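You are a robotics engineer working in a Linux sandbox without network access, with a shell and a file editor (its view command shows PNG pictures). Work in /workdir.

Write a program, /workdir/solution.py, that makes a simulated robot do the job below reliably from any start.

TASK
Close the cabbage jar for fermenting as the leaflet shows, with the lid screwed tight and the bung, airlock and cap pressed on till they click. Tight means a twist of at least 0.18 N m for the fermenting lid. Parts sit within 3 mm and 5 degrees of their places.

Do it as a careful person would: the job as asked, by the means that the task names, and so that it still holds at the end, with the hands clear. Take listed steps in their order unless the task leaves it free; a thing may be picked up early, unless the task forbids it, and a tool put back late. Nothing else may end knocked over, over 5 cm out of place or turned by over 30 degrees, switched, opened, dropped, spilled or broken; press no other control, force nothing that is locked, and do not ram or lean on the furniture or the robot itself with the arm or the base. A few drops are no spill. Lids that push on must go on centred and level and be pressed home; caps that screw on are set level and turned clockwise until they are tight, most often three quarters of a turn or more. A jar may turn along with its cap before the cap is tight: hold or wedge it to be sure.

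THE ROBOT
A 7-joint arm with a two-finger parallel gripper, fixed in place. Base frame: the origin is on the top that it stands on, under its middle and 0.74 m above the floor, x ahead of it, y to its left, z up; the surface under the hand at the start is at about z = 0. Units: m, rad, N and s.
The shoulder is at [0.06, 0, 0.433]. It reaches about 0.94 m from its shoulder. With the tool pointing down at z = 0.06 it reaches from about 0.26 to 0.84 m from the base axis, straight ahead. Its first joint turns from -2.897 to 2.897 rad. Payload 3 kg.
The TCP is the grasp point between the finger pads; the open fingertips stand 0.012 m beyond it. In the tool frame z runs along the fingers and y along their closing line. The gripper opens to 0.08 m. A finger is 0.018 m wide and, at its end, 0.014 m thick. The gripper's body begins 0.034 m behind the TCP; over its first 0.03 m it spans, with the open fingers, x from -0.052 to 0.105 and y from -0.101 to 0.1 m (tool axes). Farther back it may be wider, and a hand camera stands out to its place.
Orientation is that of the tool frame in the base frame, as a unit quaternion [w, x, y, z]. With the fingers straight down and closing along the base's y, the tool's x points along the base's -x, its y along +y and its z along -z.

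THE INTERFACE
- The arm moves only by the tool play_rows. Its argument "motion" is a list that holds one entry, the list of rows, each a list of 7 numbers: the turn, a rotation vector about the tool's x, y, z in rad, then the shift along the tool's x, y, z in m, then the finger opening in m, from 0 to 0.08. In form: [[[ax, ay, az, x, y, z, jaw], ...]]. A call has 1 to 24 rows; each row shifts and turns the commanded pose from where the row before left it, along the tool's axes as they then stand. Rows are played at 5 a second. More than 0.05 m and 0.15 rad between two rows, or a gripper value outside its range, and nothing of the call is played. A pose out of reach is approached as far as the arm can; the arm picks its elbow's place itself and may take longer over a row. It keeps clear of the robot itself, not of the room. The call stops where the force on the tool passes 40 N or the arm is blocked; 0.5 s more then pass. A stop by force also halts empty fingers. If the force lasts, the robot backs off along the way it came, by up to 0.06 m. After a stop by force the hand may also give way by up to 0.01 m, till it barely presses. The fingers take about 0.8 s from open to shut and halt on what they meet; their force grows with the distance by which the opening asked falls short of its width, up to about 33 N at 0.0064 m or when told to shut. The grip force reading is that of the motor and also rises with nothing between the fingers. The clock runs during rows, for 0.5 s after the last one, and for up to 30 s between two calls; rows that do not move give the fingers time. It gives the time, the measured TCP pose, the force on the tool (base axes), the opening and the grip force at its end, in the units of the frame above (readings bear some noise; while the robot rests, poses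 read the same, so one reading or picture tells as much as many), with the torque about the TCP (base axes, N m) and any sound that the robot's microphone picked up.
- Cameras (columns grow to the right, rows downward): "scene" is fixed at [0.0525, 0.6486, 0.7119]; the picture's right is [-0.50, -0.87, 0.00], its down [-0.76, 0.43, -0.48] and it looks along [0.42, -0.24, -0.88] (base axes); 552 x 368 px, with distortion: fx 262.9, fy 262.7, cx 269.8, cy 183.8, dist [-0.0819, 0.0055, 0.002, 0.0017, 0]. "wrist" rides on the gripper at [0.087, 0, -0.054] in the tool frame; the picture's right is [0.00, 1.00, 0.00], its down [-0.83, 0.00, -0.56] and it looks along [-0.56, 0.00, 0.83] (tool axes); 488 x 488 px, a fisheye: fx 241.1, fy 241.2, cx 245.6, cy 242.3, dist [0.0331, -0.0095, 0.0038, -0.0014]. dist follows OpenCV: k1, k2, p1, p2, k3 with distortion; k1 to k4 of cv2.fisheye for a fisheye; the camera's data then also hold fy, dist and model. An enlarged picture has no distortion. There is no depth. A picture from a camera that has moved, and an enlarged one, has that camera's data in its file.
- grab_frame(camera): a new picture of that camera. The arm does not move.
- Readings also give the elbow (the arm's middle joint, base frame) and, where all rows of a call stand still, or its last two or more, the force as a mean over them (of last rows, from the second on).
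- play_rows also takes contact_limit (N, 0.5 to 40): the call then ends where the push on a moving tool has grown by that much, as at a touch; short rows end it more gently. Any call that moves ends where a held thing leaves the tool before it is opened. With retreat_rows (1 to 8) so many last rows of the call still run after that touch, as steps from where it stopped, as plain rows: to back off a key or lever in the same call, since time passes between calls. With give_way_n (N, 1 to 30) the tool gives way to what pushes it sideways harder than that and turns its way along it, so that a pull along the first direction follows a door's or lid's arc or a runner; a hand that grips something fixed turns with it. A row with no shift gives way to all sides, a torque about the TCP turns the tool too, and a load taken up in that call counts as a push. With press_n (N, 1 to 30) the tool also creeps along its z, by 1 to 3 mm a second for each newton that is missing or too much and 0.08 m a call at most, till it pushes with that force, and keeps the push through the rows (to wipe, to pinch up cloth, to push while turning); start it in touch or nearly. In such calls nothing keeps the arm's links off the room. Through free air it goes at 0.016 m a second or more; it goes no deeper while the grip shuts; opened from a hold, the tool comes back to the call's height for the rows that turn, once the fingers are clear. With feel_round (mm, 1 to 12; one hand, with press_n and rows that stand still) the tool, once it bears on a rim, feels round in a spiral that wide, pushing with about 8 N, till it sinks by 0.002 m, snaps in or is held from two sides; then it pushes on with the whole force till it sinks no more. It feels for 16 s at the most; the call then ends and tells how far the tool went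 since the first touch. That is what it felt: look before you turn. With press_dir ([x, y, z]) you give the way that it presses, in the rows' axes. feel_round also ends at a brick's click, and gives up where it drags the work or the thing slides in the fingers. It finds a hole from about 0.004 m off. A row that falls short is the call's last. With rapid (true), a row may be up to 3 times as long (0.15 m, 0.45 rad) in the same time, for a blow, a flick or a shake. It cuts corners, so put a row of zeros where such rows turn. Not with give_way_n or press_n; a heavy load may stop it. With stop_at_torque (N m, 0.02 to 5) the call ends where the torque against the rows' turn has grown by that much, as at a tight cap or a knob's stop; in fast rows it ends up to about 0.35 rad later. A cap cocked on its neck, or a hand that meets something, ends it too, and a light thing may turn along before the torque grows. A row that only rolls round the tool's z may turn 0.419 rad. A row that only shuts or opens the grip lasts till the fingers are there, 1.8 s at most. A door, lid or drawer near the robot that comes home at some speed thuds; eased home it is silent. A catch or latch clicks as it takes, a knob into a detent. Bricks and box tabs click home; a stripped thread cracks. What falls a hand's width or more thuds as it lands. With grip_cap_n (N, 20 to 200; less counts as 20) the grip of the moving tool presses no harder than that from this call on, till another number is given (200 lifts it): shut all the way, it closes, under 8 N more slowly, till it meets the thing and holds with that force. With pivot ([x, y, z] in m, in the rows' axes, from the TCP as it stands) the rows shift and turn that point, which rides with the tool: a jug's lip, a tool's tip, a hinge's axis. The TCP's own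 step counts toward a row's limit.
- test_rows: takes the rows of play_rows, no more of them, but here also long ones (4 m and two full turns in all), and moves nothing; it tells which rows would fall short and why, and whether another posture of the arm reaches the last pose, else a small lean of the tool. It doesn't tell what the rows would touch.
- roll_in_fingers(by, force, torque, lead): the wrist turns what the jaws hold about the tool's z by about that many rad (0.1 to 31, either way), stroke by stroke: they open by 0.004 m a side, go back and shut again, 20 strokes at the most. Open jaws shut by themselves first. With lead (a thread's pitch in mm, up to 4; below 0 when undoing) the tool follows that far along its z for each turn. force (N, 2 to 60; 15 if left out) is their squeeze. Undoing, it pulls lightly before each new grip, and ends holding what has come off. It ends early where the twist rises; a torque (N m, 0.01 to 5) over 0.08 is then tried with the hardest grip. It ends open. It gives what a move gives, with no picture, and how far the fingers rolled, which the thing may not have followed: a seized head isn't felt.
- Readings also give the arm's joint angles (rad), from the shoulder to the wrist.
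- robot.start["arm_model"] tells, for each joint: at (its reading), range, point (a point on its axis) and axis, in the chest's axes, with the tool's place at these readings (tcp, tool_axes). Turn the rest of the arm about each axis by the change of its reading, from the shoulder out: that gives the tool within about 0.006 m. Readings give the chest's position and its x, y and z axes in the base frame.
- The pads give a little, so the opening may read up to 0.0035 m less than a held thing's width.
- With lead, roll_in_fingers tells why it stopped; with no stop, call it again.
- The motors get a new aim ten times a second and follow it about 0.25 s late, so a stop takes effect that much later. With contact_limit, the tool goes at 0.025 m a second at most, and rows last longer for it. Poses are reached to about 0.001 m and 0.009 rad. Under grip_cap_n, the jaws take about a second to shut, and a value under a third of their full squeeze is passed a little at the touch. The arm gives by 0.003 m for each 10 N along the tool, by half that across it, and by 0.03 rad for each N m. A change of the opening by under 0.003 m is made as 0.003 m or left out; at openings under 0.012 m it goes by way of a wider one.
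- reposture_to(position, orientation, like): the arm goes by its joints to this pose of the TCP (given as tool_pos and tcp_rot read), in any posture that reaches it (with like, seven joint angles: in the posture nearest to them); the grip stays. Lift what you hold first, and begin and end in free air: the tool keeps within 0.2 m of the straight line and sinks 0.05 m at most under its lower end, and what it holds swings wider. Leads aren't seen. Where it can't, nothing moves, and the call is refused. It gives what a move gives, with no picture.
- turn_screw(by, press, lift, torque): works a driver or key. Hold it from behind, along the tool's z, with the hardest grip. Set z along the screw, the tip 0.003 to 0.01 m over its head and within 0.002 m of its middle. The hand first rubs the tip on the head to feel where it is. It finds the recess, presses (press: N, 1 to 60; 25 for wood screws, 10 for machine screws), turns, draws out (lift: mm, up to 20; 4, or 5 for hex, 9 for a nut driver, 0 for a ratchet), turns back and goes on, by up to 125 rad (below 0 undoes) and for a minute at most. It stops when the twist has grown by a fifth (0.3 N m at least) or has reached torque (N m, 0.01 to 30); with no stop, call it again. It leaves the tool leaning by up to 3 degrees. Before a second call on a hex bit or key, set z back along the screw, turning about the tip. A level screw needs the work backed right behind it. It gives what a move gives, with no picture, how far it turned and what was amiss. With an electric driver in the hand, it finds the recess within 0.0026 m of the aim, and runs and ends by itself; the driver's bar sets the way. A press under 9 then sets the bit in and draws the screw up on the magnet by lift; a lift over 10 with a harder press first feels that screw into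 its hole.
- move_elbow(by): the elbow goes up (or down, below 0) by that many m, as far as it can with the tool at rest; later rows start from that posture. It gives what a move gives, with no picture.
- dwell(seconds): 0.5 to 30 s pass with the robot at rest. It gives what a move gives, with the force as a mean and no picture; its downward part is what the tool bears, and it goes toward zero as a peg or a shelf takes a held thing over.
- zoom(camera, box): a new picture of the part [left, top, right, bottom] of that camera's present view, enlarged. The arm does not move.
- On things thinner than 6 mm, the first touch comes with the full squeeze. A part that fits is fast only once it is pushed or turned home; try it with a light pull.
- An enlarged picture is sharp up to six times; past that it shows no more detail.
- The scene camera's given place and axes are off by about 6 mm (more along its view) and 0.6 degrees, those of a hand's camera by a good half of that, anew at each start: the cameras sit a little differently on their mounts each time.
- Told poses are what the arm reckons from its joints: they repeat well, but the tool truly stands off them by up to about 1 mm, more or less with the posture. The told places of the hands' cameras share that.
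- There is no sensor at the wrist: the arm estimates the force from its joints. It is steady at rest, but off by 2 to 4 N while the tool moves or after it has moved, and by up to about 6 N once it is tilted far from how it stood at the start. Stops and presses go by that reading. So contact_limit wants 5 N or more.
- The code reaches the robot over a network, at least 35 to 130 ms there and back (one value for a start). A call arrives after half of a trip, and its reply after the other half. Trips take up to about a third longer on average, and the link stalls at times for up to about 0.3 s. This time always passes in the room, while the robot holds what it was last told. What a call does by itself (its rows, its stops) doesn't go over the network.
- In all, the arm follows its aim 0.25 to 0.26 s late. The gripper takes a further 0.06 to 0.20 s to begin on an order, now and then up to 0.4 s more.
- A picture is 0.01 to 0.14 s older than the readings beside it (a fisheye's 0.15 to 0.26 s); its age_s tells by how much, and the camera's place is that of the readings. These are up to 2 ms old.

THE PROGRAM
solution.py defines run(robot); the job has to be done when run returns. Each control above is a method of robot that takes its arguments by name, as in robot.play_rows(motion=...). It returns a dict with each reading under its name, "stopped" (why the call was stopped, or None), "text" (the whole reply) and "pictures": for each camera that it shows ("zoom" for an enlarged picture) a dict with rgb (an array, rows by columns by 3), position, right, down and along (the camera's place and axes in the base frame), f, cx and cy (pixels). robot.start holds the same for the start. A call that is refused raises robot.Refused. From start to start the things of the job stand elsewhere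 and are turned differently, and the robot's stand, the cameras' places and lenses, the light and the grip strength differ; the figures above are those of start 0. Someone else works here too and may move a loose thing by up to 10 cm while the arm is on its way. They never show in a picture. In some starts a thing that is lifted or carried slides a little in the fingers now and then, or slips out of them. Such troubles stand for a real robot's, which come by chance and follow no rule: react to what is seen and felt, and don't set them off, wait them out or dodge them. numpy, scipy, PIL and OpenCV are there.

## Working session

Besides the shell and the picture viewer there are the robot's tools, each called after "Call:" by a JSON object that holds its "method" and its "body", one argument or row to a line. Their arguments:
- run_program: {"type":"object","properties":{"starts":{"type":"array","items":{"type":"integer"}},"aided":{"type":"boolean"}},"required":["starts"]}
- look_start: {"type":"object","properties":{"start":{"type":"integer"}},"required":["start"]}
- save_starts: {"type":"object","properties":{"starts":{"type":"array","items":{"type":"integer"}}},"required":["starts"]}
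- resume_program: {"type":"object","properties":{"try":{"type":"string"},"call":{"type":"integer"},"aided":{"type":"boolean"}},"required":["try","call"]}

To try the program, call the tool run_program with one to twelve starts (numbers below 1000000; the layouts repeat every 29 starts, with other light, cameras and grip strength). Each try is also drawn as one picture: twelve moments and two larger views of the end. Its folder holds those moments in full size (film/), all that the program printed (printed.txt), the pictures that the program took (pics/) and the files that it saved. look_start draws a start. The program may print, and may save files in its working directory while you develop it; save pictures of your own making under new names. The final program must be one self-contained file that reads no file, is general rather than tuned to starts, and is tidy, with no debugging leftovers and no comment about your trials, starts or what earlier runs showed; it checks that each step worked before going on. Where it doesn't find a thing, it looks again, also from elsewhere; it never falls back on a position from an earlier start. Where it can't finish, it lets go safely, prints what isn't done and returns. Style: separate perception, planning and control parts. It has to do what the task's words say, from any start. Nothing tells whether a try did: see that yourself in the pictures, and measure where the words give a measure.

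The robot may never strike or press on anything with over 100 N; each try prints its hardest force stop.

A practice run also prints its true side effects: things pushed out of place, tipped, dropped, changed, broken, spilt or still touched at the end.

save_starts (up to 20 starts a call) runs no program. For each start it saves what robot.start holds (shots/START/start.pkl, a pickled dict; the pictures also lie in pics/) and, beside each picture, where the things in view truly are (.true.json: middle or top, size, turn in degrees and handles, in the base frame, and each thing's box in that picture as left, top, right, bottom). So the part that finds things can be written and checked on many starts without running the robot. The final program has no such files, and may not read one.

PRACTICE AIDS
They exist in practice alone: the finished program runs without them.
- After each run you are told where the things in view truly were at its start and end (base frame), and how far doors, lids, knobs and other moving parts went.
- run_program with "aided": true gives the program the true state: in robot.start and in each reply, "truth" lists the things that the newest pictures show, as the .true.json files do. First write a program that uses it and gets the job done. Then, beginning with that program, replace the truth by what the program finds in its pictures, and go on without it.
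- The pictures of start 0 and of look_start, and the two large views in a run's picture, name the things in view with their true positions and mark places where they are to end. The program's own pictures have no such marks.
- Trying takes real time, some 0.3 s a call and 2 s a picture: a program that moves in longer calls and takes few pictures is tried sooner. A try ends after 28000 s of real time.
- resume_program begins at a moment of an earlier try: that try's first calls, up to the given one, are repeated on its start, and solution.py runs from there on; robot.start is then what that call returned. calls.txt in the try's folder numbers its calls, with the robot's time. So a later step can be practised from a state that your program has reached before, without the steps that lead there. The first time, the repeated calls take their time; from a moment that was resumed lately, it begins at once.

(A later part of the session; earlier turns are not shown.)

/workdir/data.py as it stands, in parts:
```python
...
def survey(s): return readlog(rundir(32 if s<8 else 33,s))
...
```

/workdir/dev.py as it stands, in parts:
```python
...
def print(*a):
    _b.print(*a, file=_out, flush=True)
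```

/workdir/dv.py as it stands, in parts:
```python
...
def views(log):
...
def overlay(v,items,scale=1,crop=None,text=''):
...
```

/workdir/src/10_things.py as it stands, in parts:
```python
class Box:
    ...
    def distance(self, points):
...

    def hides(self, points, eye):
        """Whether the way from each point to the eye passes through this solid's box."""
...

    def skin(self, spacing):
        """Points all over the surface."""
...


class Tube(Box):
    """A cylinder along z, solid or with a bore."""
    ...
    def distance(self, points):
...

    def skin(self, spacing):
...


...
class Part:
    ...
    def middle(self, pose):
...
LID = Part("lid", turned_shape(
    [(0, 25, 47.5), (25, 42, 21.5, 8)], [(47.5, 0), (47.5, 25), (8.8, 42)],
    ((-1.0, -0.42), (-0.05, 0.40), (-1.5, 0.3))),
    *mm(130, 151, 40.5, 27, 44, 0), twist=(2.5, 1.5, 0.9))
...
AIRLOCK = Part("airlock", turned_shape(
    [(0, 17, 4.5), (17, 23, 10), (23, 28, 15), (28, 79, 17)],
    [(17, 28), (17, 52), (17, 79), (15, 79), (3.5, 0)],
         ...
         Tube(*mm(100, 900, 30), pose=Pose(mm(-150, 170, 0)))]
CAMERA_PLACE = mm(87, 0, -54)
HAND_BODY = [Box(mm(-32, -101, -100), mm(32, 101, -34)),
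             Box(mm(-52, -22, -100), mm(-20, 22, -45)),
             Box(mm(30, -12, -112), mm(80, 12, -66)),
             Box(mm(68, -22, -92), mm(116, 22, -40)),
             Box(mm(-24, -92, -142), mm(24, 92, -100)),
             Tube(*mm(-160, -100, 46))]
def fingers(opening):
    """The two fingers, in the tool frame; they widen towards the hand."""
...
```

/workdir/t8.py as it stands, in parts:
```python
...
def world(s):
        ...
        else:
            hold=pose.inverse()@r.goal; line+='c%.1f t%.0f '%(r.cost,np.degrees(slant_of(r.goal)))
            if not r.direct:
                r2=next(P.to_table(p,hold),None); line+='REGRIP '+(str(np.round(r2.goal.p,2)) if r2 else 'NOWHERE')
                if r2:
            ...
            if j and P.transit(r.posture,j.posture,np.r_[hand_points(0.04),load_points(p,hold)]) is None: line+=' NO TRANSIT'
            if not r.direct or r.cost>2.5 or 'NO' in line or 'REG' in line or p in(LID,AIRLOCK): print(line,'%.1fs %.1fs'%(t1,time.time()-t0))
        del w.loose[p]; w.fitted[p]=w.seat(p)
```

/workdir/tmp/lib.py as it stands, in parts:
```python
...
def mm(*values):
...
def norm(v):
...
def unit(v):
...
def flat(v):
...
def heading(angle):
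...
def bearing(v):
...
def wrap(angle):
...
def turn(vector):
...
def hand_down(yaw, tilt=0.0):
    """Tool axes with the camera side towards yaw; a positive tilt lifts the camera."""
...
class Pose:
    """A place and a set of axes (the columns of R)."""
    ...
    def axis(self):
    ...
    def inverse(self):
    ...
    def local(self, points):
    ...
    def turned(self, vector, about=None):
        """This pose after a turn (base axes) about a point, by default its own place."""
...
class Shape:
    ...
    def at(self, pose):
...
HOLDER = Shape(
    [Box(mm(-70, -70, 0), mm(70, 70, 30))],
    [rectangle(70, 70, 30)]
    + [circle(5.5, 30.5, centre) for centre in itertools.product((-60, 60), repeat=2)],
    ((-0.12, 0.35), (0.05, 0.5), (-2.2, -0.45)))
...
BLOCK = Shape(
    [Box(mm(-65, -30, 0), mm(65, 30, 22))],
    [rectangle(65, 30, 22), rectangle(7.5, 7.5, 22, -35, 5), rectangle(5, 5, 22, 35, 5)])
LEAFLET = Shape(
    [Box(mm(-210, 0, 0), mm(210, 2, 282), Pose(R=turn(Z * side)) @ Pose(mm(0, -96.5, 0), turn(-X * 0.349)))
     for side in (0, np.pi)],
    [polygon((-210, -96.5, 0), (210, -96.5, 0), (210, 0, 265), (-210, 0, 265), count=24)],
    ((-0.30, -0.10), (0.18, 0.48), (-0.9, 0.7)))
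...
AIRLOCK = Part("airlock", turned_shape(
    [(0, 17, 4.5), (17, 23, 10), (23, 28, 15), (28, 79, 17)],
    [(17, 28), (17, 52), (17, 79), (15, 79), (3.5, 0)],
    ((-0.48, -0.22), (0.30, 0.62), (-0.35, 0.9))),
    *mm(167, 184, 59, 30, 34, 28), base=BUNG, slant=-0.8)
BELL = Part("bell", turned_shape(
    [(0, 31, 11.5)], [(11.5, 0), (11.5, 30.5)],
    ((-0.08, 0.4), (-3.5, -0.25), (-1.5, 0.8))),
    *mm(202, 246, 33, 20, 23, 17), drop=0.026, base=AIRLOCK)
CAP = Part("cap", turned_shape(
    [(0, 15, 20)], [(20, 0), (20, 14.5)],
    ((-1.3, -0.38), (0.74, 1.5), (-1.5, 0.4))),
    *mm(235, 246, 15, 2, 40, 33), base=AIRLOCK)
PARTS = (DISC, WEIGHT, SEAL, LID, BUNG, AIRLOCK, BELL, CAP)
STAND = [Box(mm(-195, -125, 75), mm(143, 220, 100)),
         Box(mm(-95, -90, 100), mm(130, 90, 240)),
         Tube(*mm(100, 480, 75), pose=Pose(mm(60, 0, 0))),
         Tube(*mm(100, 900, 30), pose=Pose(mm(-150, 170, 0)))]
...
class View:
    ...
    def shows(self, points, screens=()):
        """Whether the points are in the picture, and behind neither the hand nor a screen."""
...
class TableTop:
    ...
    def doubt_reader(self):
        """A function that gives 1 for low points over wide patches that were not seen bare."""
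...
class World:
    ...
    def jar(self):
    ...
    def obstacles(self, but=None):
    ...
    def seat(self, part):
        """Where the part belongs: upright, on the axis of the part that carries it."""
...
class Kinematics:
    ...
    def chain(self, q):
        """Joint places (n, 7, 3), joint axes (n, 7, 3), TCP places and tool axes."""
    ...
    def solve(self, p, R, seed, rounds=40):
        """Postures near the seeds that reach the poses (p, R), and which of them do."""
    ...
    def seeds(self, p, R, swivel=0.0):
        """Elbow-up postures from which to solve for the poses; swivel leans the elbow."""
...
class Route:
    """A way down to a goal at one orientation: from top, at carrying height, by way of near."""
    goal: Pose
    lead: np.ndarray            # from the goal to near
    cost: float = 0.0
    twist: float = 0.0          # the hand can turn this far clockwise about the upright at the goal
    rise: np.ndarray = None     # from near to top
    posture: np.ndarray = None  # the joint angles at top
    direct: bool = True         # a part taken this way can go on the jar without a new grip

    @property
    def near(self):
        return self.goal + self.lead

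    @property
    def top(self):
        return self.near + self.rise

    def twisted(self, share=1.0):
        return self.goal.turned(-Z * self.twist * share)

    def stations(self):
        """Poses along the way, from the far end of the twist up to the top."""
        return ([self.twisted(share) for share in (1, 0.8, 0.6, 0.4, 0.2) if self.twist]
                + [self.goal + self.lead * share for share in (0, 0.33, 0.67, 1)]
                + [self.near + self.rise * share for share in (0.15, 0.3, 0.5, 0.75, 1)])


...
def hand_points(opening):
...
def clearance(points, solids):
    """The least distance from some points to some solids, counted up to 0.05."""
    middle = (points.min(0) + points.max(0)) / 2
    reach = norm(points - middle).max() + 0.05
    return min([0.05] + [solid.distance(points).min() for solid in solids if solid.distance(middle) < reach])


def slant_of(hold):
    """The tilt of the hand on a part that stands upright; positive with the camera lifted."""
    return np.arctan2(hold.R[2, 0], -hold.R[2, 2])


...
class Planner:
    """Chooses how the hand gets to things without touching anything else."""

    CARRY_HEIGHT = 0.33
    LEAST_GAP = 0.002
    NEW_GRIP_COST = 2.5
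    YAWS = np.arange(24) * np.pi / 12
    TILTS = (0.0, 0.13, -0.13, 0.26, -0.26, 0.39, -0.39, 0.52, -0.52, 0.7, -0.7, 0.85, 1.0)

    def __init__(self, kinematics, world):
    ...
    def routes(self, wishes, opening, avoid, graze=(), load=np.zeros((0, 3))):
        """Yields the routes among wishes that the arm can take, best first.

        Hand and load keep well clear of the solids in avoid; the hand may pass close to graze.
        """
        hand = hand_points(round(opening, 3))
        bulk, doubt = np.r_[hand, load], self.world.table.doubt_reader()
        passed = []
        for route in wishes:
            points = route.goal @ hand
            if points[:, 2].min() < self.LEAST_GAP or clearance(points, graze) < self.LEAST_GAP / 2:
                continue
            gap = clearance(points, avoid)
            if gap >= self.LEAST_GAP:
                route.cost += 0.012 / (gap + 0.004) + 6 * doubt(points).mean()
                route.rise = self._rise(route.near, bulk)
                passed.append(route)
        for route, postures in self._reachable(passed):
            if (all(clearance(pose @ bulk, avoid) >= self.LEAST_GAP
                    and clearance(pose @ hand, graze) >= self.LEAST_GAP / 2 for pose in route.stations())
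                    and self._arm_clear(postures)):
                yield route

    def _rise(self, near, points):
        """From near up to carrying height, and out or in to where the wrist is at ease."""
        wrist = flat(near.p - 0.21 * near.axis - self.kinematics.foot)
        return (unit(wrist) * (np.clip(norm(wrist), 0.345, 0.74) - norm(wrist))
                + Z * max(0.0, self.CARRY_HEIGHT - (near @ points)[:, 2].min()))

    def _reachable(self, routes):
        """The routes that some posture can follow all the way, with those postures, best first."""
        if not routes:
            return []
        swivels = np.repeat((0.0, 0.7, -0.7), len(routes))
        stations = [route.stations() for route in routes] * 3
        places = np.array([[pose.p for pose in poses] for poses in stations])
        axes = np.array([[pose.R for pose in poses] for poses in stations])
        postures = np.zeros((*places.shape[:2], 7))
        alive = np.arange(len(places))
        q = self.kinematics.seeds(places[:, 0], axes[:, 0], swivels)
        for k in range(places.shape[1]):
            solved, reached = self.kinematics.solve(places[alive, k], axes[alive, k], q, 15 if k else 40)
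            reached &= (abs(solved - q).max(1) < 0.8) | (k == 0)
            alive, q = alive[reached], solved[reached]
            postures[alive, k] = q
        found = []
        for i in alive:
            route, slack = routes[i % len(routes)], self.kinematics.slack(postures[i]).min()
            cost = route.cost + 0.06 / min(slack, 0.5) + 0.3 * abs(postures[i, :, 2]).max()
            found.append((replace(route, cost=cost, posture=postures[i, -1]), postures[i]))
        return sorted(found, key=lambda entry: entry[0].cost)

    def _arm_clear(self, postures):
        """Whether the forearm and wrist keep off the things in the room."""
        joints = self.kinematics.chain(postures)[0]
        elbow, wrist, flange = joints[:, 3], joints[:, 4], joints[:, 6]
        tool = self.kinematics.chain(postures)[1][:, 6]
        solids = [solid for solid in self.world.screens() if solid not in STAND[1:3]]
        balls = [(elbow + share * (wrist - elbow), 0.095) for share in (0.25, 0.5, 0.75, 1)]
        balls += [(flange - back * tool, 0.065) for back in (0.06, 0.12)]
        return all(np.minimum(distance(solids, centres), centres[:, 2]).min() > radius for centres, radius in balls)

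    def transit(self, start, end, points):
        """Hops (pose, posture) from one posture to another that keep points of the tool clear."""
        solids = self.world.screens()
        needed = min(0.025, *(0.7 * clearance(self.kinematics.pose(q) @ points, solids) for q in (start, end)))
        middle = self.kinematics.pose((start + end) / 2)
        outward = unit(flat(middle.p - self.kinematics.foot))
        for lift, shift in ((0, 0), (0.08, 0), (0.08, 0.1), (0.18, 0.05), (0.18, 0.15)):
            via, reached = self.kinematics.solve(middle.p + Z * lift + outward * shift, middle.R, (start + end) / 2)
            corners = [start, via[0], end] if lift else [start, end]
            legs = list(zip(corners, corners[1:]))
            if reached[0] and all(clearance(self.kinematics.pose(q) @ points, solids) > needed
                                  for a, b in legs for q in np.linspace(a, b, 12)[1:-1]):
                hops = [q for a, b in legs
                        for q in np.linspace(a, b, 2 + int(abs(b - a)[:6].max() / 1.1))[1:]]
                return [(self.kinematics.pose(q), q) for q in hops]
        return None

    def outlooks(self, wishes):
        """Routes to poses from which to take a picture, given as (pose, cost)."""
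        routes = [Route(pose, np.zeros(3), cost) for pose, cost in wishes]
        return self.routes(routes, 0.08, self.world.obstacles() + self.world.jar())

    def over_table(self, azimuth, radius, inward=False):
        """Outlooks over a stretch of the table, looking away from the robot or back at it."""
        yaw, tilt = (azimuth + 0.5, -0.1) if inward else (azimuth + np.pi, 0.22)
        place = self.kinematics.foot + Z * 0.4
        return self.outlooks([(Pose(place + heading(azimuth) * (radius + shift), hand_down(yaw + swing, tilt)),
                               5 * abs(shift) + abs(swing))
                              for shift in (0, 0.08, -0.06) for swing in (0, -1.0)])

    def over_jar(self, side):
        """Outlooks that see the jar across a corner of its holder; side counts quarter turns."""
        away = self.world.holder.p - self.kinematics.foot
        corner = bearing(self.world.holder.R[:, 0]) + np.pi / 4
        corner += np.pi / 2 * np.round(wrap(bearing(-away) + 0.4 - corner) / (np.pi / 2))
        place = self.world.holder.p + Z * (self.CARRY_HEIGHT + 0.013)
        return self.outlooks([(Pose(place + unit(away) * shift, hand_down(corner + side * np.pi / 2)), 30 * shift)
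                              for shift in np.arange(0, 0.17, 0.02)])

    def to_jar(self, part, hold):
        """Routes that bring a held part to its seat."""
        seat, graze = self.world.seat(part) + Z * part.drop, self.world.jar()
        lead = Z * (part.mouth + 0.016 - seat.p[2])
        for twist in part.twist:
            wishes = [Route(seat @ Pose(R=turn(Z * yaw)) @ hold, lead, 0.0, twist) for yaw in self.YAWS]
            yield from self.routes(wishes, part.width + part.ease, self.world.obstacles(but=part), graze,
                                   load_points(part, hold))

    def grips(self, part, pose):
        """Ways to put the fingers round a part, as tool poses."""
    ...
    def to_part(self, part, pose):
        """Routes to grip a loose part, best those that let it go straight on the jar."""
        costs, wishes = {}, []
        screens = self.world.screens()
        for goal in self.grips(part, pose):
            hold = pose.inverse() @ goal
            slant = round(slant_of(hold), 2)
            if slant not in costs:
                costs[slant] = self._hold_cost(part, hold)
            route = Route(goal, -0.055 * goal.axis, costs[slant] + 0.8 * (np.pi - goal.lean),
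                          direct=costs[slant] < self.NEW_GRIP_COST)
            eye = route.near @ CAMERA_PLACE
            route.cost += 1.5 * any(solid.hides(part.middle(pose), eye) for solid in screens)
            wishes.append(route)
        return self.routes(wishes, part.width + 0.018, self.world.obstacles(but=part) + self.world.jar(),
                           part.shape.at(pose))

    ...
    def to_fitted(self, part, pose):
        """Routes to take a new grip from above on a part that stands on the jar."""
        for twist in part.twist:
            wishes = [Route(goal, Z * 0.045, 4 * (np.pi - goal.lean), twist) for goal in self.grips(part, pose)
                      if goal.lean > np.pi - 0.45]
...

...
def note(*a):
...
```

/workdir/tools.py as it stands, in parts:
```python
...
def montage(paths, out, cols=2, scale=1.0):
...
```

```bash
cd /workdir; cat > t9.py <<'E'
from t8 import *
ims=[]
for s in map(int,sys.argv[1:]):
    w,k=world(s); P=Planner(k,w); p=AIRLOCK
    for q in PARTS[:5]: del w.loose[q]; w.fitted[q]=w.seat(q)
    pose=w.loose[p]; named={'stand':STAND,'leaf':LEAFLET.at(w.leaflet),'block':BLOCK.at(w.block),'hold':HOLDER.at(w.holder),'jar':w.jar(),'bell':BELL.shape.at(w.loose[BELL]),'cap':CAP.shape.at(w.loose[CAP]),'self':p.shape.at(pose)}
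    print('==',s,np.round(p.middle(pose),3),np.degrees(bearing(pose.axis)).round())
    for g in list(P.grips(p,pose))[::3]:
        pts=g@hand_points(0.052); print('  yaw %.0f tilt %.0f z%.0f'%(np.degrees(bearing(g.R[:,0])),np.degrees(slant_of(g)),pts[:,2].min()*1000),{n:int(1000*clearance(pts,v)) for n,v in named.items() if clearance(pts,v)<0.006})
    V=[v for v in views(survey(s)) if v.cam=='wrist' and not v.zoom and v.shows(p.middle(pose))]
    v=min(V,key=lambda v:norm(flat(v.eye-pose.p))); ims.append(overlay(v,[(p.shape,pose)],crop=(p.middle(pose),0.16,400)))
montage(ims,'tmp/m1.png',5,0.95)
E
python t9.py 1 2 5 11 12
```

```text
== 1 [0.37  0.134 0.017] -16.0
  yaw -16 tilt -20 z4 {'hold': -12, 'jar': -42}
  yaw -16 tilt -3 z5 {'hold': -12, 'jar': -43}
  yaw -16 tilt 14 z4 {'hold': -13, 'jar': -43}
  yaw -16 tilt 32 z4 {'hold': -13, 'jar': -33}
  yaw -16 tilt 49 z4 {'hold': -13, 'jar': -25, 'self': 1}
  yaw 164 tilt -20 z4 {'hold': -13, 'jar': -39}
  yaw 164 tilt -3 z5 {'hold': -13, 'jar': -40}
  yaw 164 tilt 14 z4 {'hold': -13, 'jar': -43}
  yaw 164 tilt 32 z4 {'hold': -14, 'jar': -43}
  yaw 164 tilt 49 z4 {'hold': -14, 'jar': -43}
== 2 [ 0.449 -0.117  0.017] -117.0
  yaw -117 tilt -20 z4 {'leaf': 0}
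  yaw -117 tilt -3 z5 {'leaf': 0, 'jar': -1}
  yaw -117 tilt 14 z4 {'leaf': 4, 'jar': -9}
  yaw -117 tilt 32 z4 {'hold': 0, 'jar': -16}
  yaw -117 tilt 49 z4 {'leaf': 4, 'hold': -13, 'jar': -22, 'self': 1}
  yaw 63 tilt -20 z4 {'leaf': 5, 'jar': -12}
  yaw 63 tilt -3 z5 {'leaf': 0, 'jar': -3}
  yaw 63 tilt 14 z4 {'leaf': 0, 'jar': 2}
  yaw 63 tilt 32 z4 {'leaf': 0}
  yaw 63 tilt 49 z4 {'leaf': 0}
== 5 [ 0.03  -0.218  0.017] 160.0
  yaw 160 tilt -20 z4 {'stand': -12, 'block': -6}
  yaw 160 tilt -3 z5 {'stand': -8}
  yaw 160 tilt 14 z4 {'stand': -9}
  yaw 160 tilt 32 z4 {'stand': -6}
  yaw 160 tilt 49 z4 {'stand': 0, 'jar': 2, 'self': 1}
  yaw -20 tilt -20 z4 {'stand': -8, 'cap': 0}
  yaw -20 tilt -3 z5 {'stand': -10}
  yaw -20 tilt 14 z4 {'stand': -12}
  yaw -20 tilt 32 z4 {'stand': -11}
  yaw -20 tilt 49 z4 {'stand': -11, 'block': -5}
== 11 [ 0.391 -0.195  0.017] -155.0
  yaw -155 tilt -20 z4 {'leaf': 0}
  yaw -155 tilt -3 z5 {'leaf': 0}
  yaw -155 tilt 14 z4 {'leaf': 0}
  yaw -155 tilt 32 z4 {'leaf': 0, 'hold': 1, 'jar': -3}
  yaw -155 tilt 49 z4 {'leaf': 0, 'hold': -6, 'jar': -26, 'self': 1}
  yaw 25 tilt -20 z4 {'leaf': 0, 'hold': -14, 'jar': -29}
  yaw 25 tilt -3 z5 {'leaf': 0, 'jar': -13}
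  yaw 25 tilt 14 z4 {'leaf': 0, 'jar': -1}
  yaw 25 tilt 32 z4 {'leaf': 0}
  yaw 25 tilt 49 z4 {'leaf': 0, 'cap': 1}
== 12 [ 0.398 -0.05   0.017] -31.0
  yaw -31 tilt -20 z4 {'leaf': 0}
  yaw -31 tilt -3 z5 {'leaf': 0}
  yaw -31 tilt 14 z4 {'leaf': 0}
  yaw -31 tilt 32 z4 {'leaf': 2}
  yaw -31 tilt 49 z4 {'self': 1}
  yaw 149 tilt -20 z4 {'leaf': 0}
  yaw 149 tilt -3 z5 {'leaf': 0}
  yaw 149 tilt 14 z4 {'leaf': 0}
  yaw 149 tilt 32 z4 {'leaf': 0}
  yaw 149 tilt 49 z4 {'leaf': 0}
```

View /workdir/tmp/m1.png

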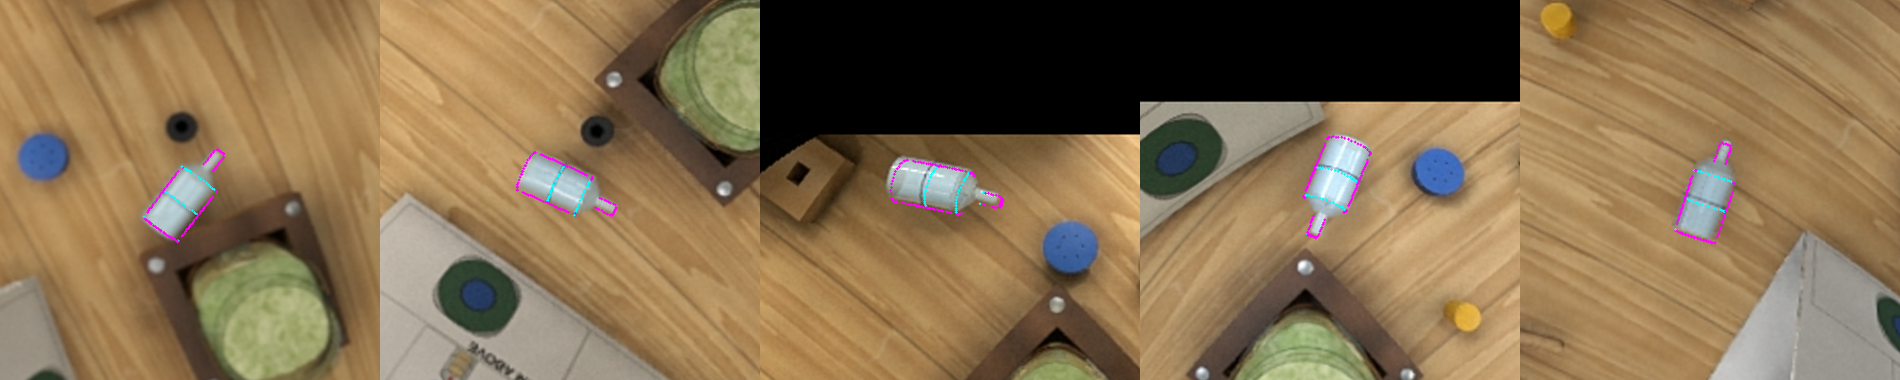

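```bash
cd /workdir; cat > t10.py <<'E'
from t8 import *
for s in map(int,sys.argv[1:]):
    w,k=world(s); P=Planner(k,w); p=AIRLOCK
    for q in PARTS[:5]: del w.loose[q]; w.fitted[q]=w.seat(q)
    pose=w.loose[p]; avoid=w.obstacles(but=p)+w.jar(); print('==',s); t0=time.time()
    for skew in (0,0.26,0.52,0.7,0.79):
      for roll in (0,0.2,0.35):
        res=[]
        op=min(0.08,(0.034+0.018*np.sin(skew))/np.cos(skew)+0.013); H=hand_points(round(op,3)); 
        for sg,rs,flip,tilt,along in itertools.product({skew,-skew},{roll,-roll},(0,np.pi),(-0.35,0,0.35,0.6,0.85),(0.04,0.053,0.066)):
            g=Pose(pose@(Z*along),hand_down(bearing(pose.axis)+flip+sg,tilt)@turn(X*rs))
            low=(g@H[-900:])[:,2].min()
            if low<0.003: g=g+(-g.axis*(0.003-low)/-g.axis[2])
            if norm(g.p-pose@(Z*along))>0.008: continue
            pts=g@H
            if pts[:,2].min()<0.002 or clearance(pts,p.shape.at(pose))<0.001: continue
            c=clearance(pts,avoid)
            if c>0.002: res.append((round(c*1000),round(sg,2),rs,round(flip),tilt,along))
        if res: print(skew,roll,len(res),sorted(res)[::-1][:2])
E
(python t10.py 1 2 > tmp/o1.txt & python t10.py 5 11 12 > tmp/o2.txt; wait); cat tmp/o1.txt tmp/o2.txt
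```

```text
== 1
0.7 0 1 [(4, 0.7, 0, 3, -0.35, 0.04)]
0.79 0 1 [(7, 0.79, 0, 3, -0.35, 0.04)]
== 2
0 0.2 6 [(7, 0, 0.2, 0, -0.35, 0.066), (7, 0, -0.2, 3, 0.35, 0.066)]
0.26 0 2 [(4, 0.26, 0, 3, 0, 0.04), (4, 0.26, 0, 0, 0, 0.04)]
0.26 0.2 6 [(10, 0.26, 0.2, 0, 0, 0.066), (10, 0.26, -0.2, 3, 0, 0.066)]
0.52 0 10 [(12, 0.52, 0, 0, 0.35, 0.066), (12, 0.52, 0, 0, 0, 0.04)]
0.52 0.2 5 [(20, 0.52, 0.2, 0, 0, 0.066), (15, 0.52, 0.2, 0, 0, 0.053)]
0.7 0 8 [(18, 0.7, 0, 0, 0.35, 0.066), (13, 0.7, 0, 0, 0.35, 0.053)]
0.7 0.2 4 [(14, 0.7, 0.2, 0, 0, 0.04), (12, 0.7, 0.2, 0, 0, 0.053)]
0.79 0 6 [(17, 0.79, 0, 0, 0.35, 0.066), (11, 0.79, 0, 0, 0.35, 0.053)]
== 5
0 0.2 2 [(5, 0, 0.2, 3, -0.35, 0.04), (5, 0, -0.2, 0, 0.35, 0.04)]
0.26 0 3 [(10, -0.26, 0, 0, 0.6, 0.04), (6, -0.26, 0, 0, 0.6, 0.053)]
0.52 0 6 [(22, -0.52, 0, 0, 0.6, 0.053), (18, -0.52, 0, 0, 0.6, 0.066)]
0.52 0.2 2 [(10, -0.52, 0.2, 3, 0, 0.04), (6, -0.52, 0.2, 3, 0, 0.053)]
0.7 0 8 [(22, -0.7, 0, 0, 0.6, 0.053), (19, -0.7, 0, 0, 0.6, 0.066)]
0.7 0.2 5 [(20, -0.7, 0.2, 3, 0, 0.04), (16, -0.7, 0.2, 3, 0, 0.053)]
0.79 0 9 [(22, -0.79, 0, 3, 0, 0.04), (21, -0.79, 0, 0, 0.6, 0.053)]
== 11
0 0.2 1 [(3, 0, 0.2, 0, 0.35, 0.053)]
0.26 0.2 1 [(5, 0.26, 0.2, 0, 0, 0.04)]
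0.52 0 1 [(4, 0.52, 0, 0, 0.6, 0.066)]
0.52 0.2 4 [(8, 0.52, -0.2, 3, 0, 0.053), (5, 0.52, 0.2, 0, 0, 0.066)]
0.7 0 4 [(8, 0.7, 0, 3, 0, 0.053), (6, 0.7, 0, 3, 0, 0.066)]
0.7 0.2 3 [(8, 0.7, -0.2, 3, 0, 0.04), (7, 0.7, -0.2, 3, 0, 0.053)]
0.79 0 5 [(11, 0.79, 0, 3, 0, 0.04), (7, 0.79, 0, 3, 0, 0.066)]
== 12
0 0 6 [(31, 0, 0, 0, 0.85, 0.04), (20, 0, 0, 0, 0.6, 0.04)]
0 0.2 4 [(23, 0, 0.2, 0, 0.35, 0.04), (23, 0, -0.2, 3, -0.35, 0.04)]
0.26 0 16 [(43, 0.26, 0, 0, 0.85, 0.04), (39, 0.26, 0, 0, 0.6, 0.04)]
0.26 0.2 6 [(18, 0.26, 0.2, 0, 0, 0.04), (18, 0.26, -0.2, 3, 0, 0.04)]
0.52 0 30 [(43, 0.52, 0, 0, 0.85, 0.04), (40, 0.52, 0, 3, -0.35, 0.04)]
0.52 0.2 12 [(34, 0.52, 0.2, 0, 0, 0.04), (34, 0.52, -0.2, 3, 0, 0.04)]
0.7 0 31 [(45, 0.7, 0, 3, -0.35, 0.053), (44, 0.7, 0, 0, 0.85, 0.04)]
0.7 0.2 10 [(41, 0.7, -0.2, 3, 0, 0.04), (34, 0.7, -0.2, 3, 0, 0.053)]
0.79 0 30 [(44, 0.79, 0, 3, -0.35, 0.053), (42, -0.79, 0, 3, 0.85, 0.04)]
```

```bash
cd /workdir; cat > src/31_plan.py <<'E'


@dataclass
class Route:
    """A way down to a goal at one orientation: from top, at carrying height, by way of near."""
    goal: Pose
    lead: np.ndarray            # from the goal to near
    opening: float              # of the fingers
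    cost: float = 0.0
    twist: float = 0.0          # the hand can turn this far clockwise about the upright at the goal
    direct: bool = True         # a part taken this way can go on the jar without a new grip
    rise: np.ndarray = None     # from near to top
    posture: np.ndarray = None  # the joint angles at top

    @property
    def near(self):
        return self.goal + self.lead

    @property
    def top(self):
        return self.near + self.rise

    def stations(self):
        """Poses along the way, from the far end of the twist up to the top."""
        return ([self.goal.turned(-Z * self.twist * share) for share in (1, 0.8, 0.6, 0.4, 0.2) if self.twist]
                + [self.goal + self.lead * share for share in (0, 0.33, 0.67, 1)]
                + [self.near + self.rise * share for share in (0.15, 0.3, 0.5, 0.75, 1)])


@functools.lru_cache
def hand_points(opening):
    return np.concatenate([solid.skin(0.012) for solid in HAND_BODY]
                          + [solid.skin(0.005) for solid in fingers(opening)])


def load_points(part, hold):
    """Points on a held part, in the tool frame; hold is the tool's pose in the part's frame."""
    return hold.local(np.concatenate([solid.skin(0.008) for solid in part.shape.solids]))


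def clearance(points, solids):
    """The least distance from some points to some solids, counted up to 0.05."""
    middle = (points.min(0) + points.max(0)) / 2
    reach = norm(points - middle).max() + 0.05
    return min([0.05] + [solid.distance(points).min() for solid in solids if solid.distance(middle) < reach])


def slant_of(hold):
    """The tilt of the hand on a part that stands upright; positive with the camera lifted."""
    return np.arctan2(hold.R[2, 0], -hold.R[2, 2])


def fingertip_drop(tilt):
    return 0.012 * np.cos(tilt) + 0.009 * abs(np.sin(tilt))


YAWS = np.arange(24) * np.pi / 12
TILTS = (0.0, 0.13, -0.13, 0.26, -0.26, 0.39, -0.39, 0.52, -0.52, 0.7, -0.7, 0.85, 1.0)


def standing_grips(part, pose):
    """Grips on an upright part: the tool's pose, the opening on the way, and a cost."""
    for yaw, tilt, offset in itertools.product(YAWS, TILTS, {part.offset, -part.offset}):
        height = max(part.grip, part.floor + fingertip_drop(tilt) + 0.001)
        yield (pose @ Pose(R=turn(Z * yaw)) @ Pose((0, offset, height), hand_down(0.0, tilt)),
               part.width + 0.016, 0.8 * abs(tilt))


def lying_grips(part, pose):
    """Grips on the lying airlock: square across its cup, else askew or from end to end."""
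    def grip(along, height, yaw, tilt):
        point = flat(pose @ (Z * along)) + Z * max(height, fingertip_drop(tilt) + 0.0035)
        return Pose(point, hand_down(bearing(pose.axis) + yaw, tilt))

    for tilt in (0.6, 0.7, 0.8, 0.9, 1.0):
        yield grip(part.grip, part.radius, np.pi, tilt), part.width + 0.016, 0.3
    for side, tilt in itertools.product((0, np.pi), (-0.35, -0.18, 0, 0.18, 0.35, 0.6, 0.85)):
        for along, skew in itertools.product((0.041, 0.053, 0.065), (0, 0.26, -0.26, 0.52, -0.52, 0.75, -0.75)):
            width = (part.width + 0.018 * abs(np.sin(skew))) / np.cos(skew)
            yield (grip(along, part.radius, side + skew, tilt), round(width + 0.014, 3),
                   0.8 * abs(tilt) + 3 * skew ** 2 + 20 * abs(along - 0.05))
        yield grip(0.049, fingertip_drop(tilt) + 0.0245, side + np.pi / 2, tilt), 0.076, 0.8 * abs(tilt) + 2.2


class Planner:
    """Chooses how the hand gets to things without touching anything else."""

    CARRY_HEIGHT = 0.33
    LEAST_GAP = 0.002
    NEW_GRIP_COST = 2.5

    def __init__(self, kinematics, world):
        self.kinematics, self.world = kinematics, world

    def routes(self, wishes, avoid, graze=(), load=np.zeros((0, 3))):
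        """Yields the routes among wishes that the arm can take, best first.

        Hand and load keep well clear of the solids in avoid; the hand may pass close to graze.
        """
        doubt, passed = self.world.table.doubt_reader(), []
        for route in wishes:
            points = route.goal @ hand_points(route.opening)
            if points[:, 2].min() < self.LEAST_GAP or clearance(points, graze) < self.LEAST_GAP / 2:
                continue
            gap = clearance(points, avoid)
            if gap >= self.LEAST_GAP:
                route.cost += 0.016 / (gap + 0.003) + 6 * doubt(points).mean()
                route.rise = self._rise(route.near, np.r_[hand_points(route.opening), load])
                passed.append(route)
        for route, postures in self._reachable(passed):
            hand = hand_points(route.opening)
            if self._arm_clear(postures) and all(
                    clearance(pose @ np.r_[hand, load], avoid) >= self.LEAST_GAP
                    and clearance(pose @ hand, graze) >= self.LEAST_GAP / 2 for pose in route.stations()):
                yield route

    def _rise(self, near, points):
        """From near up to carrying height, and out or in to where the wrist is at ease."""
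        wrist = flat(near.p - 0.21 * near.axis - self.kinematics.foot)
        lift = self.CARRY_HEIGHT - (near @ points)[:, 2].min()
        return (unit(wrist) * (np.clip(norm(wrist), 0.345, 0.74) - norm(wrist)) + Z * lift) * (lift > 0)

    def _reachable(self, routes):
        """The routes that some posture can follow all the way, with those postures, best first."""
        if not routes:
            return []
        swivels = np.repeat((0.0, 0.7, -0.7), len(routes))
        stations = [route.stations() for route in routes] * 3
        places = np.array([[pose.p for pose in poses] for poses in stations])
        axes = np.array([[pose.R for pose in poses] for poses in stations])
        postures = np.zeros((*places.shape[:2], 7))
        alive = np.arange(len(places))
        q = self.kinematics.seeds(places[:, 0], axes[:, 0], swivels)
        for k in range(places.shape[1]):
            solved, reached = self.kinematics.solve(places[alive, k], axes[alive, k], q, 15 if k else 40)
            reached &= (abs(solved - q).max(1) < 0.8) | (k == 0)
            alive, q = alive[reached], solved[reached]
            postures[alive, k] = q
        found = []
        for i in alive:
            route, slack = routes[i % len(routes)], self.kinematics.slack(postures[i]).min()
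            cost = route.cost + 0.06 / min(slack, 0.5) + 0.3 * abs(postures[i, :, 2]).max()
            found.append((replace(route, cost=cost, posture=postures[i, -1]), postures[i]))
        return sorted(found, key=lambda entry: entry[0].cost)

    def _arm_clear(self, postures):
        """Whether the forearm and wrist keep off the things in the room."""
        joints, axes, _, _ = self.kinematics.chain(postures)
        elbow, wrist, flange = joints[:, 3], joints[:, 4], joints[:, 6]
        solids = [solid for solid in self.world.screens() if solid not in PEDESTAL]
        balls = [(elbow + share * (wrist - elbow), 0.095) for share in (0.25, 0.5, 0.75, 1)]
        balls += [(flange - back * axes[:, 6], 0.065) for back in (0.06, 0.12)]
        return all(np.minimum(distance(solids, centres), centres[:, 2]).min() > radius for centres, radius in balls)

    def transit(self, start, end, points):
        """Hops (pose, posture) from one posture to another that keep points of the tool clear."""
        def gap(q):
            return clearance(self.kinematics.pose(q) @ points, self.world.screens())

        needed = min(0.025, 0.7 * gap(start), 0.7 * gap(end))
        middle = self.kinematics.pose((start + end) / 2)
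        outward = unit(flat(middle.p - self.kinematics.foot))
        for lift, shift in ((0, 0), (0.08, 0), (0.04, 0.1), (0.18, 0.05), (0.1, 0.2)):
            via, reached = self.kinematics.solve(middle.p + Z * lift + outward * shift, middle.R, (start + end) / 2)
            legs = [(start, via[0]), (via[0], end)] if lift else [(start, end)]
            if (reached[0] or not lift) and all(gap(q) > needed for leg in legs for q in np.linspace(*leg, 12)[1:]):
                hops = [q for a, b in legs for q in np.linspace(a, b, 2 + int(abs(b - a)[:6].max() / 1.1))[1:]]
                return [(self.kinematics.pose(q), q) for q in hops]
        return None

    def _outlooks(self, wishes):
        """Routes to poses from which to take a picture, given as (pose, cost)."""
        routes = [Route(pose, np.zeros(3), 0.08, cost) for pose, cost in wishes]
        return self.routes(routes, self.world.obstacles() + self.world.jar())

    def over_table(self, azimuth, radius, inward=False):
        """Outlooks over a stretch of the table, looking away from the robot or back at it."""
        yaw, tilt = (azimuth + 0.5, -0.1) if inward else (azimuth + np.pi, 0.22)
        place = self.kinematics.foot + Z * 0.4
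        return self._outlooks([(Pose(place + heading(azimuth) * (radius + shift), hand_down(yaw + swing, tilt)),
                                10 * abs(shift) + abs(swing))
                               for shift in (0, 0.08, -0.06) for swing in (0, -1.0)])

    def over_jar(self, side):
        """Outlooks that see the jar across a corner of its holder; side counts quarter turns."""
        away = flat(self.world.holder.p - self.kinematics.foot)
        corner = bearing(self.world.holder.R[:, 0]) + np.pi / 4
        corner += np.pi / 2 * np.round(wrap(bearing(-away) + 0.1 - corner) / (np.pi / 2))
        place = self.world.holder.p + Z * (self.CARRY_HEIGHT + 0.013)
        return self._outlooks([(Pose(place + unit(away) * shift, hand_down(corner + side * np.pi / 2)), 12 * shift)
                               for shift in np.arange(0, 0.17, 0.02)])

    def to_jar(self, part, hold):
        """Routes that bring a held part to its seat."""
        seat = self.world.seat(part) + Z * part.drop
        lead = Z * (part.mouth + 0.016 - seat.p[2])
        for twist in part.twist:
            wishes = [Route(seat @ Pose(R=turn(Z * yaw)) @ hold, lead, part.width + part.ease, twist=twist)
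                      for yaw in YAWS]
            yield from self.routes(wishes, self.world.obstacles(but=part), self.world.jar(), load_points(part, hold))

    def to_part(self, part, pose):
        """Routes to grip a loose part, best those that let it go straight on the jar."""
        hold_costs, wishes, screens = {}, [], self.world.screens()
        for goal, opening, cost in (lying_grips if pose.lean > 1 else standing_grips)(part, pose):
            hold = pose.inverse() @ goal
            kind = tuple(np.round([*hold.R[2], hold.p[2]], 3))
            if kind not in hold_costs:
                hold_costs[kind] = self._hold_cost(part, hold)
            route = Route(goal, -0.055 * goal.axis, opening, cost + hold_costs[kind],
                          direct=hold_costs[kind] < self.NEW_GRIP_COST)
            route.cost += 1.5 * any(solid.hides(part.middle(pose), route.near @ CAMERA_PLACE) for solid in screens)
            wishes.append(route)
        avoid, graze = self.world.obstacles(but=part), part.shape.at(pose)
        (graze if pose.p[2] > 0.05 else avoid).extend(self.world.jar())
        return self.routes(wishes, avoid, graze)

    def _hold_cost(self, part, hold):
        off_best = abs(slant_of(hold) - part.slant)
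        fit = abs(hold.R[2, 1]) < 0.05 and off_best < (0.25 if part.slant else 0.45) and hold.p[2] > part.grip - 0.004
        route = next(self.to_jar(part, hold), None) if fit else None
        return min(4 * off_best + 0.5 * route.cost, self.NEW_GRIP_COST - 0.5) if route else self.NEW_GRIP_COST

    def to_fitted(self, part, pose):
        """Routes to take a new grip from above on a part that stands on the jar."""
        for twist in part.twist:
            wishes = [Route(goal, Z * 0.045, opening, 5 * cost, twist)
                      for goal, opening, cost in standing_grips(part, pose) if goal.lean > np.pi - 0.45]
            yield from self.routes(wishes, self.world.obstacles(but=part), self.world.jar())

    def to_table(self, part, rest, hold, opening):
        """Routes that set a held part down on bare wood, the way up that the pose rest has it,
        at a place where it can then be gripped for the jar."""
        others = self.world.obstacles(but=part) + self.world.jar()
        spots = np.array([flat(self.world.holder.p) + reach * heading(yaw)
                          for reach in (0.17, 0.22, 0.27, 0.32) for yaw in YAWS])
        room = np.minimum(self.world.table.room(spots) + 0.03, distance(others, spots + Z * 0.02))
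        costs = 8 * abs(norm(spots - self.kinematics.foot) - 0.5) - 20 * np.minimum(room, 0.14)
        for spot in spots[[i for i in np.argsort(costs) if room[i] > part.radius + 0.04][:6]]:
            poses = [Pose(spot, turn(Z * yaw)) @ (rest + -flat(part.middle(rest))) for yaw in YAWS]
            wishes = [Route(pose @ hold, Z * 0.03, opening) for pose in poses]
            found = []
            for route in self.routes(wishes, others, (), load_points(part, hold)):
                if all(route.goal is not other.goal for other, _ in found):
                    found.append((route, next(self.to_part(part, route.goal @ hold.inverse()), None)))
                if found and rest.lean < 1:
                    break
            found = [(route.cost + again.cost, route) for route, again in found if again and again.direct]
            yield from (route for _, route in sorted(found, key=lambda entry: entry[0])[:3])
E
python - <<'E'
p='/workdir/src/10_things.py'; s=open(p).read()
a=s.index('STAND = '); b=s.index('CAMERA_PLACE = ')
s=s[:a]+'''PEDESTAL = [Box(mm(-95, -90, 100), mm(130, 90, 240)), Tube(*mm(100, 480, 75), pose=Pose(mm(60, 0, 0)))]
STAND = PEDESTAL + [Box(mm(-195, -125, 75), mm(143, 220, 100)), Tube(*mm(100, 900, 30), pose=Pose(mm(-150, 170, 0)))]
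'''+s[b:]
open(p,'w').write(s)
p='/workdir/t8.py'; s=open(p).read()
s=s.replace("P.to_table(p,hold)","P.to_table(p,pose,hold,r.opening)").replace("line+='c%.1f t%.0f '%(r.cost,np.degrees(slant_of(r.goal)))","line+='c%.1f t%.0f sk%.0f '%(r.cost,np.degrees(slant_of(r.goal)),np.degrees(np.arcsin(hold.R[2,1])))").replace(" or p in(LID,AIRLOCK)"," or p is AIRLOCK")
open(p,'w').write(s)
E
(timeout 570 python -u t8.py 10 1 2 3 5 6 7 > tmp/o1.txt 2>&1 &  timeout 570 python -u t8.py 0 4 8 9 11 12 13 14 > tmp/o2.txt 2>&1; wait); cat tmp/o1.txt tmp/o2.txt | cut -c1-200 | grep -v "^==" | grep -E "airlock|NO|Error|line"; grep == tmp/o1.txt tmp/o2.txt | cut -c12-
```

```text
airlock r0.30 c4.3 t-20 sk15 REGRIP [0.08 0.43 0.02] jar c0.5 t-44 tw0.0 1.3s 24.5s
bell    r0.29 c4.1 t-15 sk0  jar c1.5 t-15 tw0.0 NO TRANSIT 1.2s 1.3s
airlock r0.31  NO PICK 1.3
airlock r0.42 c5.0 t10 sk30 REGRIP [0.42 0.27 0.02] jar c0.4 t-44 tw0.0 1.3s 29.2s
airlock r0.32 c3.3 t10 sk-0 REGRIP [0.38 0.39 0.02] jar c0.4 t-44 tw0.0 1.4s 28.5s
airlock r0.23 c5.1 t34 sk-15 REGRIP [-0.2  -0.32  0.02] jar c0.4 t-44 tw0.0 1.4s 29.6s
airlock r0.36 c3.4 t0 sk0 REGRIP [0.52 0.23 0.02] jar c0.4 t-44 tw0.0 1.3s 33.1s
airlock r0.18 c4.0 t20 sk-0 REGRIP [0.37 0.42 0.02] jar c0.4 t-44 tw0.0 1.5s 31.2s
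airlock r0.52 c3.8 t0 sk15 REGRIP [-0.06  0.46  0.02] jar c0.4 t-44 tw0.0 1.4s 31.6s
airlock r0.17 c5.0 t-20 sk-0 REGRIP [0.03 0.5  0.02] jar c0.4 t-44 tw0.0 1.5s 30.3s
airlock r0.30 c3.6 t46 sk0  jar c0.4 t-44 tw0.0 1.2s 1.3s
airlock r0.39 c3.2 t10 sk-0 REGRIP [0.36 0.37 0.02] jar c0.4 t-44 tw0.0 1.2s 30.0s
airlock r0.41 c6.3 t0 sk-43 REGRIP [0.44 0.16 0.02] jar c0.4 t-44 tw0.0 1.4s 28.2s
airlock r0.31 c4.5 t0 sk-30 REGRIP [0.3  0.45 0.02] jar c0.4 t-44 tw0.0 1.2s 28.9s
airlock r0.39 c4.3 t20 sk-15 REGRIP [0.52 0.01 0.02] jar c0.4 t-44 tw0.0 1.4s 30.3s
airlock r0.18 c1.9 t46 sk0  jar c0.4 t-44 tw0.0 1.4s 1.5s
== 10 jar r 0.252 [60, 60, 60]
== 1 jar r 0.433 [0, 0, 0]
== 2 jar r 0.304 [0, 0, 0]
== 3 jar r 0.469 [0, 0, 0]
== 5 jar r 0.403 [0, 0, 0]
== 6 jar r 0.342 [0, 0, 0]
== 7 jar r 0.402 [0, 0, 0]
== 0 jar r 0.500 [0, 0, 0]
== 4 jar r 0.325 [0, 0, 0]
== 8 jar r 0.496 [0, 0, 0]
== 9 jar r 0.382 [0, 0, 0]
== 11 jar r 0.462 [0, 0, 0]
== 12 jar r 0.433 [0, 0, 0]
== 13 jar r 0.394 [0, 0, 0]
== 14 jar r 0.469 [0, 0, 0]
```

```bash
cd /workdir; python - <<'E'
p='/workdir/src/31_plan.py'; s=open(p).read()
a=s.index('def lying_grips'); b=s.index('class Planner:')
s=s[:a]+'''def lying_grips(part, pose):
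    """Grips on the lying airlock: square across its cup, else askew or from end to end."""
    skin = pose @ np.concatenate([solid.skin(0.003) for solid in part.shape.solids])
    options = [(np.pi, tilt, part.grip, 0.0, 0.0) for tilt in (0.6, 0.7, 0.8, 0.9, 1.0)]
    for yaw, tilt in itertools.product(YAWS, (-0.35, -0.18, 0, 0.18, 0.35, 0.6, 0.85)):
        skew = abs(np.sin(yaw))
        cost = 0.8 * abs(tilt) + 2.5 * skew ** 2
        options += [(yaw, tilt, along, 0.021 * (skew > 0.9), cost + 20 * abs(along - 0.05))
                    for along in ((0.041, 0.053, 0.065) if skew < 0.8 else (0.05,))]
    for yaw, tilt, along, lift, cost in options:
        height = max(part.radius, fingertip_drop(tilt) + 0.0035 + lift)
        tool = Pose(flat(pose @ (Z * along)) + Z * height, hand_down(bearing(pose.axis) + yaw, tilt))
        x, y, z = tool.local(skin).T
        between = y[(abs(x) < 0.01) & (z < 0.013)]
        if np.ptp(between) < 0.071:
            yield (tool @ Pose(Y * (between.min() + between.max()) / 2),
                   round(min(np.ptp(between) + 0.015, 0.08), 3), cost)


'''+s[b:]
s=s.replace('''    def to_part(self, part, pose):
        """Routes to grip a loose part, best those that let it go straight on the jar."""
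        hold_costs, wishes, screens = {}, [], self.world.screens()
        for goal, opening, cost in (lying_grips if pose.lean > 1 else standing_grips)(part, pose):
            hold = pose.inverse() @ goal
            kind = tuple(np.round([*hold.R[2], hold.p[2]], 3))
            if kind not in hold_costs:
                hold_costs[kind] = self._hold_cost(part, hold)
            route = Route(goal, -0.055 * goal.axis, opening, cost + hold_costs[kind],
                          direct=hold_costs[kind] < self.NEW_GRIP_COST)
            route.cost += 1.5 * any(solid.hides(part.middle(pose), route.near @ CAMERA_PLACE) for solid in screens)
            wishes.append(route)
''','''    def to_part(self, part, pose, direct_only=False):
        """Routes to grip a loose part, best those that let it go straight on the jar."""
        wishes, screens = [], self.world.screens()
        for goal, opening, cost in (lying_grips if pose.lean > 1 else standing_grips)(part, pose):
            hold_cost = self._hold_cost(part, pose.inverse() @ goal)
            route = Route(goal, -0.055 * goal.axis, opening, cost + hold_cost, direct=hold_cost < self.NEW_GRIP_COST)
            if route.direct or not direct_only:
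                eye = route.near @ CAMERA_PLACE
                route.cost += 1.5 * any(solid.hides(part.middle(pose), eye) for solid in screens)
                wishes.append(route)
''')
a=s.index('    def _hold_cost'); b=s.index('    def to_fitted')
s=s[:a]+'''    def _hold_cost(self, part, hold):
        """How awkward it is to put a part on the jar when it is held this way."""
        off_best = abs(slant_of(hold) - part.slant)
        if abs(hold.R[2, 1]) > 0.05 or off_best > (0.25 if part.slant else 0.45) or hold.p[2] < part.grip - 0.002:
            return self.NEW_GRIP_COST
        kind = part, round(slant_of(hold), 2)
        if kind not in self.hold_costs:
            route = next(self.to_jar(part, hold), None)
            self.hold_costs[kind] = (min(4 * off_best + 0.5 * route.cost, self.NEW_GRIP_COST - 0.5) if route
                                     else self.NEW_GRIP_COST)
        return self.hold_costs[kind]

'''+s[b:]
s=s.replace("        self.kinematics, self.world = kinematics, world\n","        self.kinematics, self.world, self.hold_costs = kinematics, world, {}\n")
s=s.replace("next(self.to_part(part, route.goal @ hold.inverse()), None)","next(self.to_part(part, route.goal @ hold.inverse(), True), None)").replace(" if again and again.direct]"," if again]")
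open(p,'w').write(s)
p='/workdir/src/10_things.py'; s=open(p).read()
s=s.replace("(17, 23, 10), (23, 28, 15),","(17, 21, 7.5), (21, 25, 12), (25, 28, 15.5),")
open(p,'w').write(s)
E
cat > t11.py <<'E'
from t8 import *
w,k=world(10); P=Planner(k,w)
for q in PARTS[:6]: del w.loose[q]; w.fitted[q]=w.seat(q)
p=BELL; pose=w.loose[p]; r=next(P.to_part(p,pose)); hold=pose.inverse()@r.goal; j=next(P.to_jar(p,hold)); note(r); note(j)
pts=np.r_[hand_points(0.04),load_points(p,hold)]
for q in np.linspace(r.posture,j.posture,12): print(np.round(k.pose(q).p,3),[round(1000*clearance(k.pose(q)@pts,[s])) for s in w.screens()])
E
(timeout 570 python -u t8.py 1 2 5 11 > tmp/o1.txt 2>&1 &  timeout 570 python -u t11.py > tmp/o2.txt 2>&1; wait); cat tmp/o1.txt tmp/o2.txt | cut -c1-200
```

```text
Traceback (most recent call last):
  File "/workdir/t8.py", line 1, in <module>
    from dv import *
  File "/workdir/dv.py", line 8, in <module>
    NAME={DISC:'follower disc',WEIGHT:'stoneware weight',SEAL:'rim seal',LID:'fermenting lid',BUNG:'rubber bung',AIRLOCK:'airlock',BELL:'airlock bell',CAP:'airlock cap'}
          ^^^^
NameError: name 'DISC' is not defined
  . [cost 4.06 goal [351.  -3.  35.] yaw -150 tilt -15 tw 0.0 direct q [ 2.1  0.7 -2.2  2.8  1.   0.9 -1.3]]
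  . [cost 1.50 goal [255. 160. 263.] yaw 30 tilt -15 tw 0.0 direct q [ 0.1 -0.7  0.6  2.7  0.3  1.3 -3.3]]
[ 0.447 -0.027  0.344] [50, 50, 50, 50, 50, 50, 50, 50, 50, 50, 50, 50, 50, 50, 50, 50, 50, 50, 50, 50, 50, 50, 50, 50, 50]
[ 0.415 -0.014  0.269] [50, 50, 50, 50, 31, 30, 50, 50, 50, 50, 50, 50, 50, 50, 50, 50, 50, 50, 50, 50, 50, 50, 50, 50, 50]
[0.377 0.014 0.217] [50, 50, 50, 50, -1, -1, 50, 50, 50, 50, 50, 50, 50, 50, 50, 50, 50, 50, 50, 50, 50, 50, 50, 50, 50]
[0.34  0.053 0.189] [50, 50, 50, 50, 7, 12, 50, 50, 50, 50, 50, 50, 50, 50, 50, 50, 50, 50, 50, 50, 50, 50, 50, 50, 50]
[0.313 0.098 0.185] [50, 50, 50, 50, 25, 35, 50, 50, 34, 20, 50, 50, 50, 49, 50, 19, 14, 39, 50, 47, 50, 50, 46, 42, 40]
[0.295 0.14  0.202] [50, 50, 50, 50, 44, 50, 50, 50, 49, 19, 50, 36, 35, 48, 35, 16, 12, 3, 11, 4, 12, 10, 9, 8, 5]
[0.286 0.174 0.233] [50, 50, 50, 50, 50, 50, 50, 50, 50, 49, 50, 50, 50, 50, 50, 46, 42, 25, 30, 17, 21, 16, 10, 5, -13]
[0.283 0.196 0.269] [50, 50, 50, 50, 50, 50, 50, 50, 50, 50, 50, 50, 50, 50, 50, 50, 50, 50, 50, 50, 50, 50, 50, 46, 9]
[0.282 0.207 0.305] [50, 50, 50, 50, 50, 50, 50, 50, 50, 50, 50, 50, 50, 50, 50, 50, 50, 50, 50, 50, 50, 50, 50, 50, 39]
[0.282 0.207 0.335] [50, 50, 50, 50, 50, 50, 50, 50, 50, 50, 50, 50, 50, 50, 50, 50, 50, 50, 50, 50, 50, 50, 50, 50, 50]
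[0.283 0.199 0.355] [50, 50, 50, 50, 50, 50, 50, 50, 50, 50, 50, 50, 50, 50, 50, 50, 50, 50, 50, 50, 50, 50, 50, 50, 50]
[0.286 0.184 0.365] [50, 50, 50, 50, 50, 50, 50, 50, 50, 50, 50, 50, 50, 50, 50, 50, 50, 50, 50, 50, 50, 50, 50, 50, 50]
```

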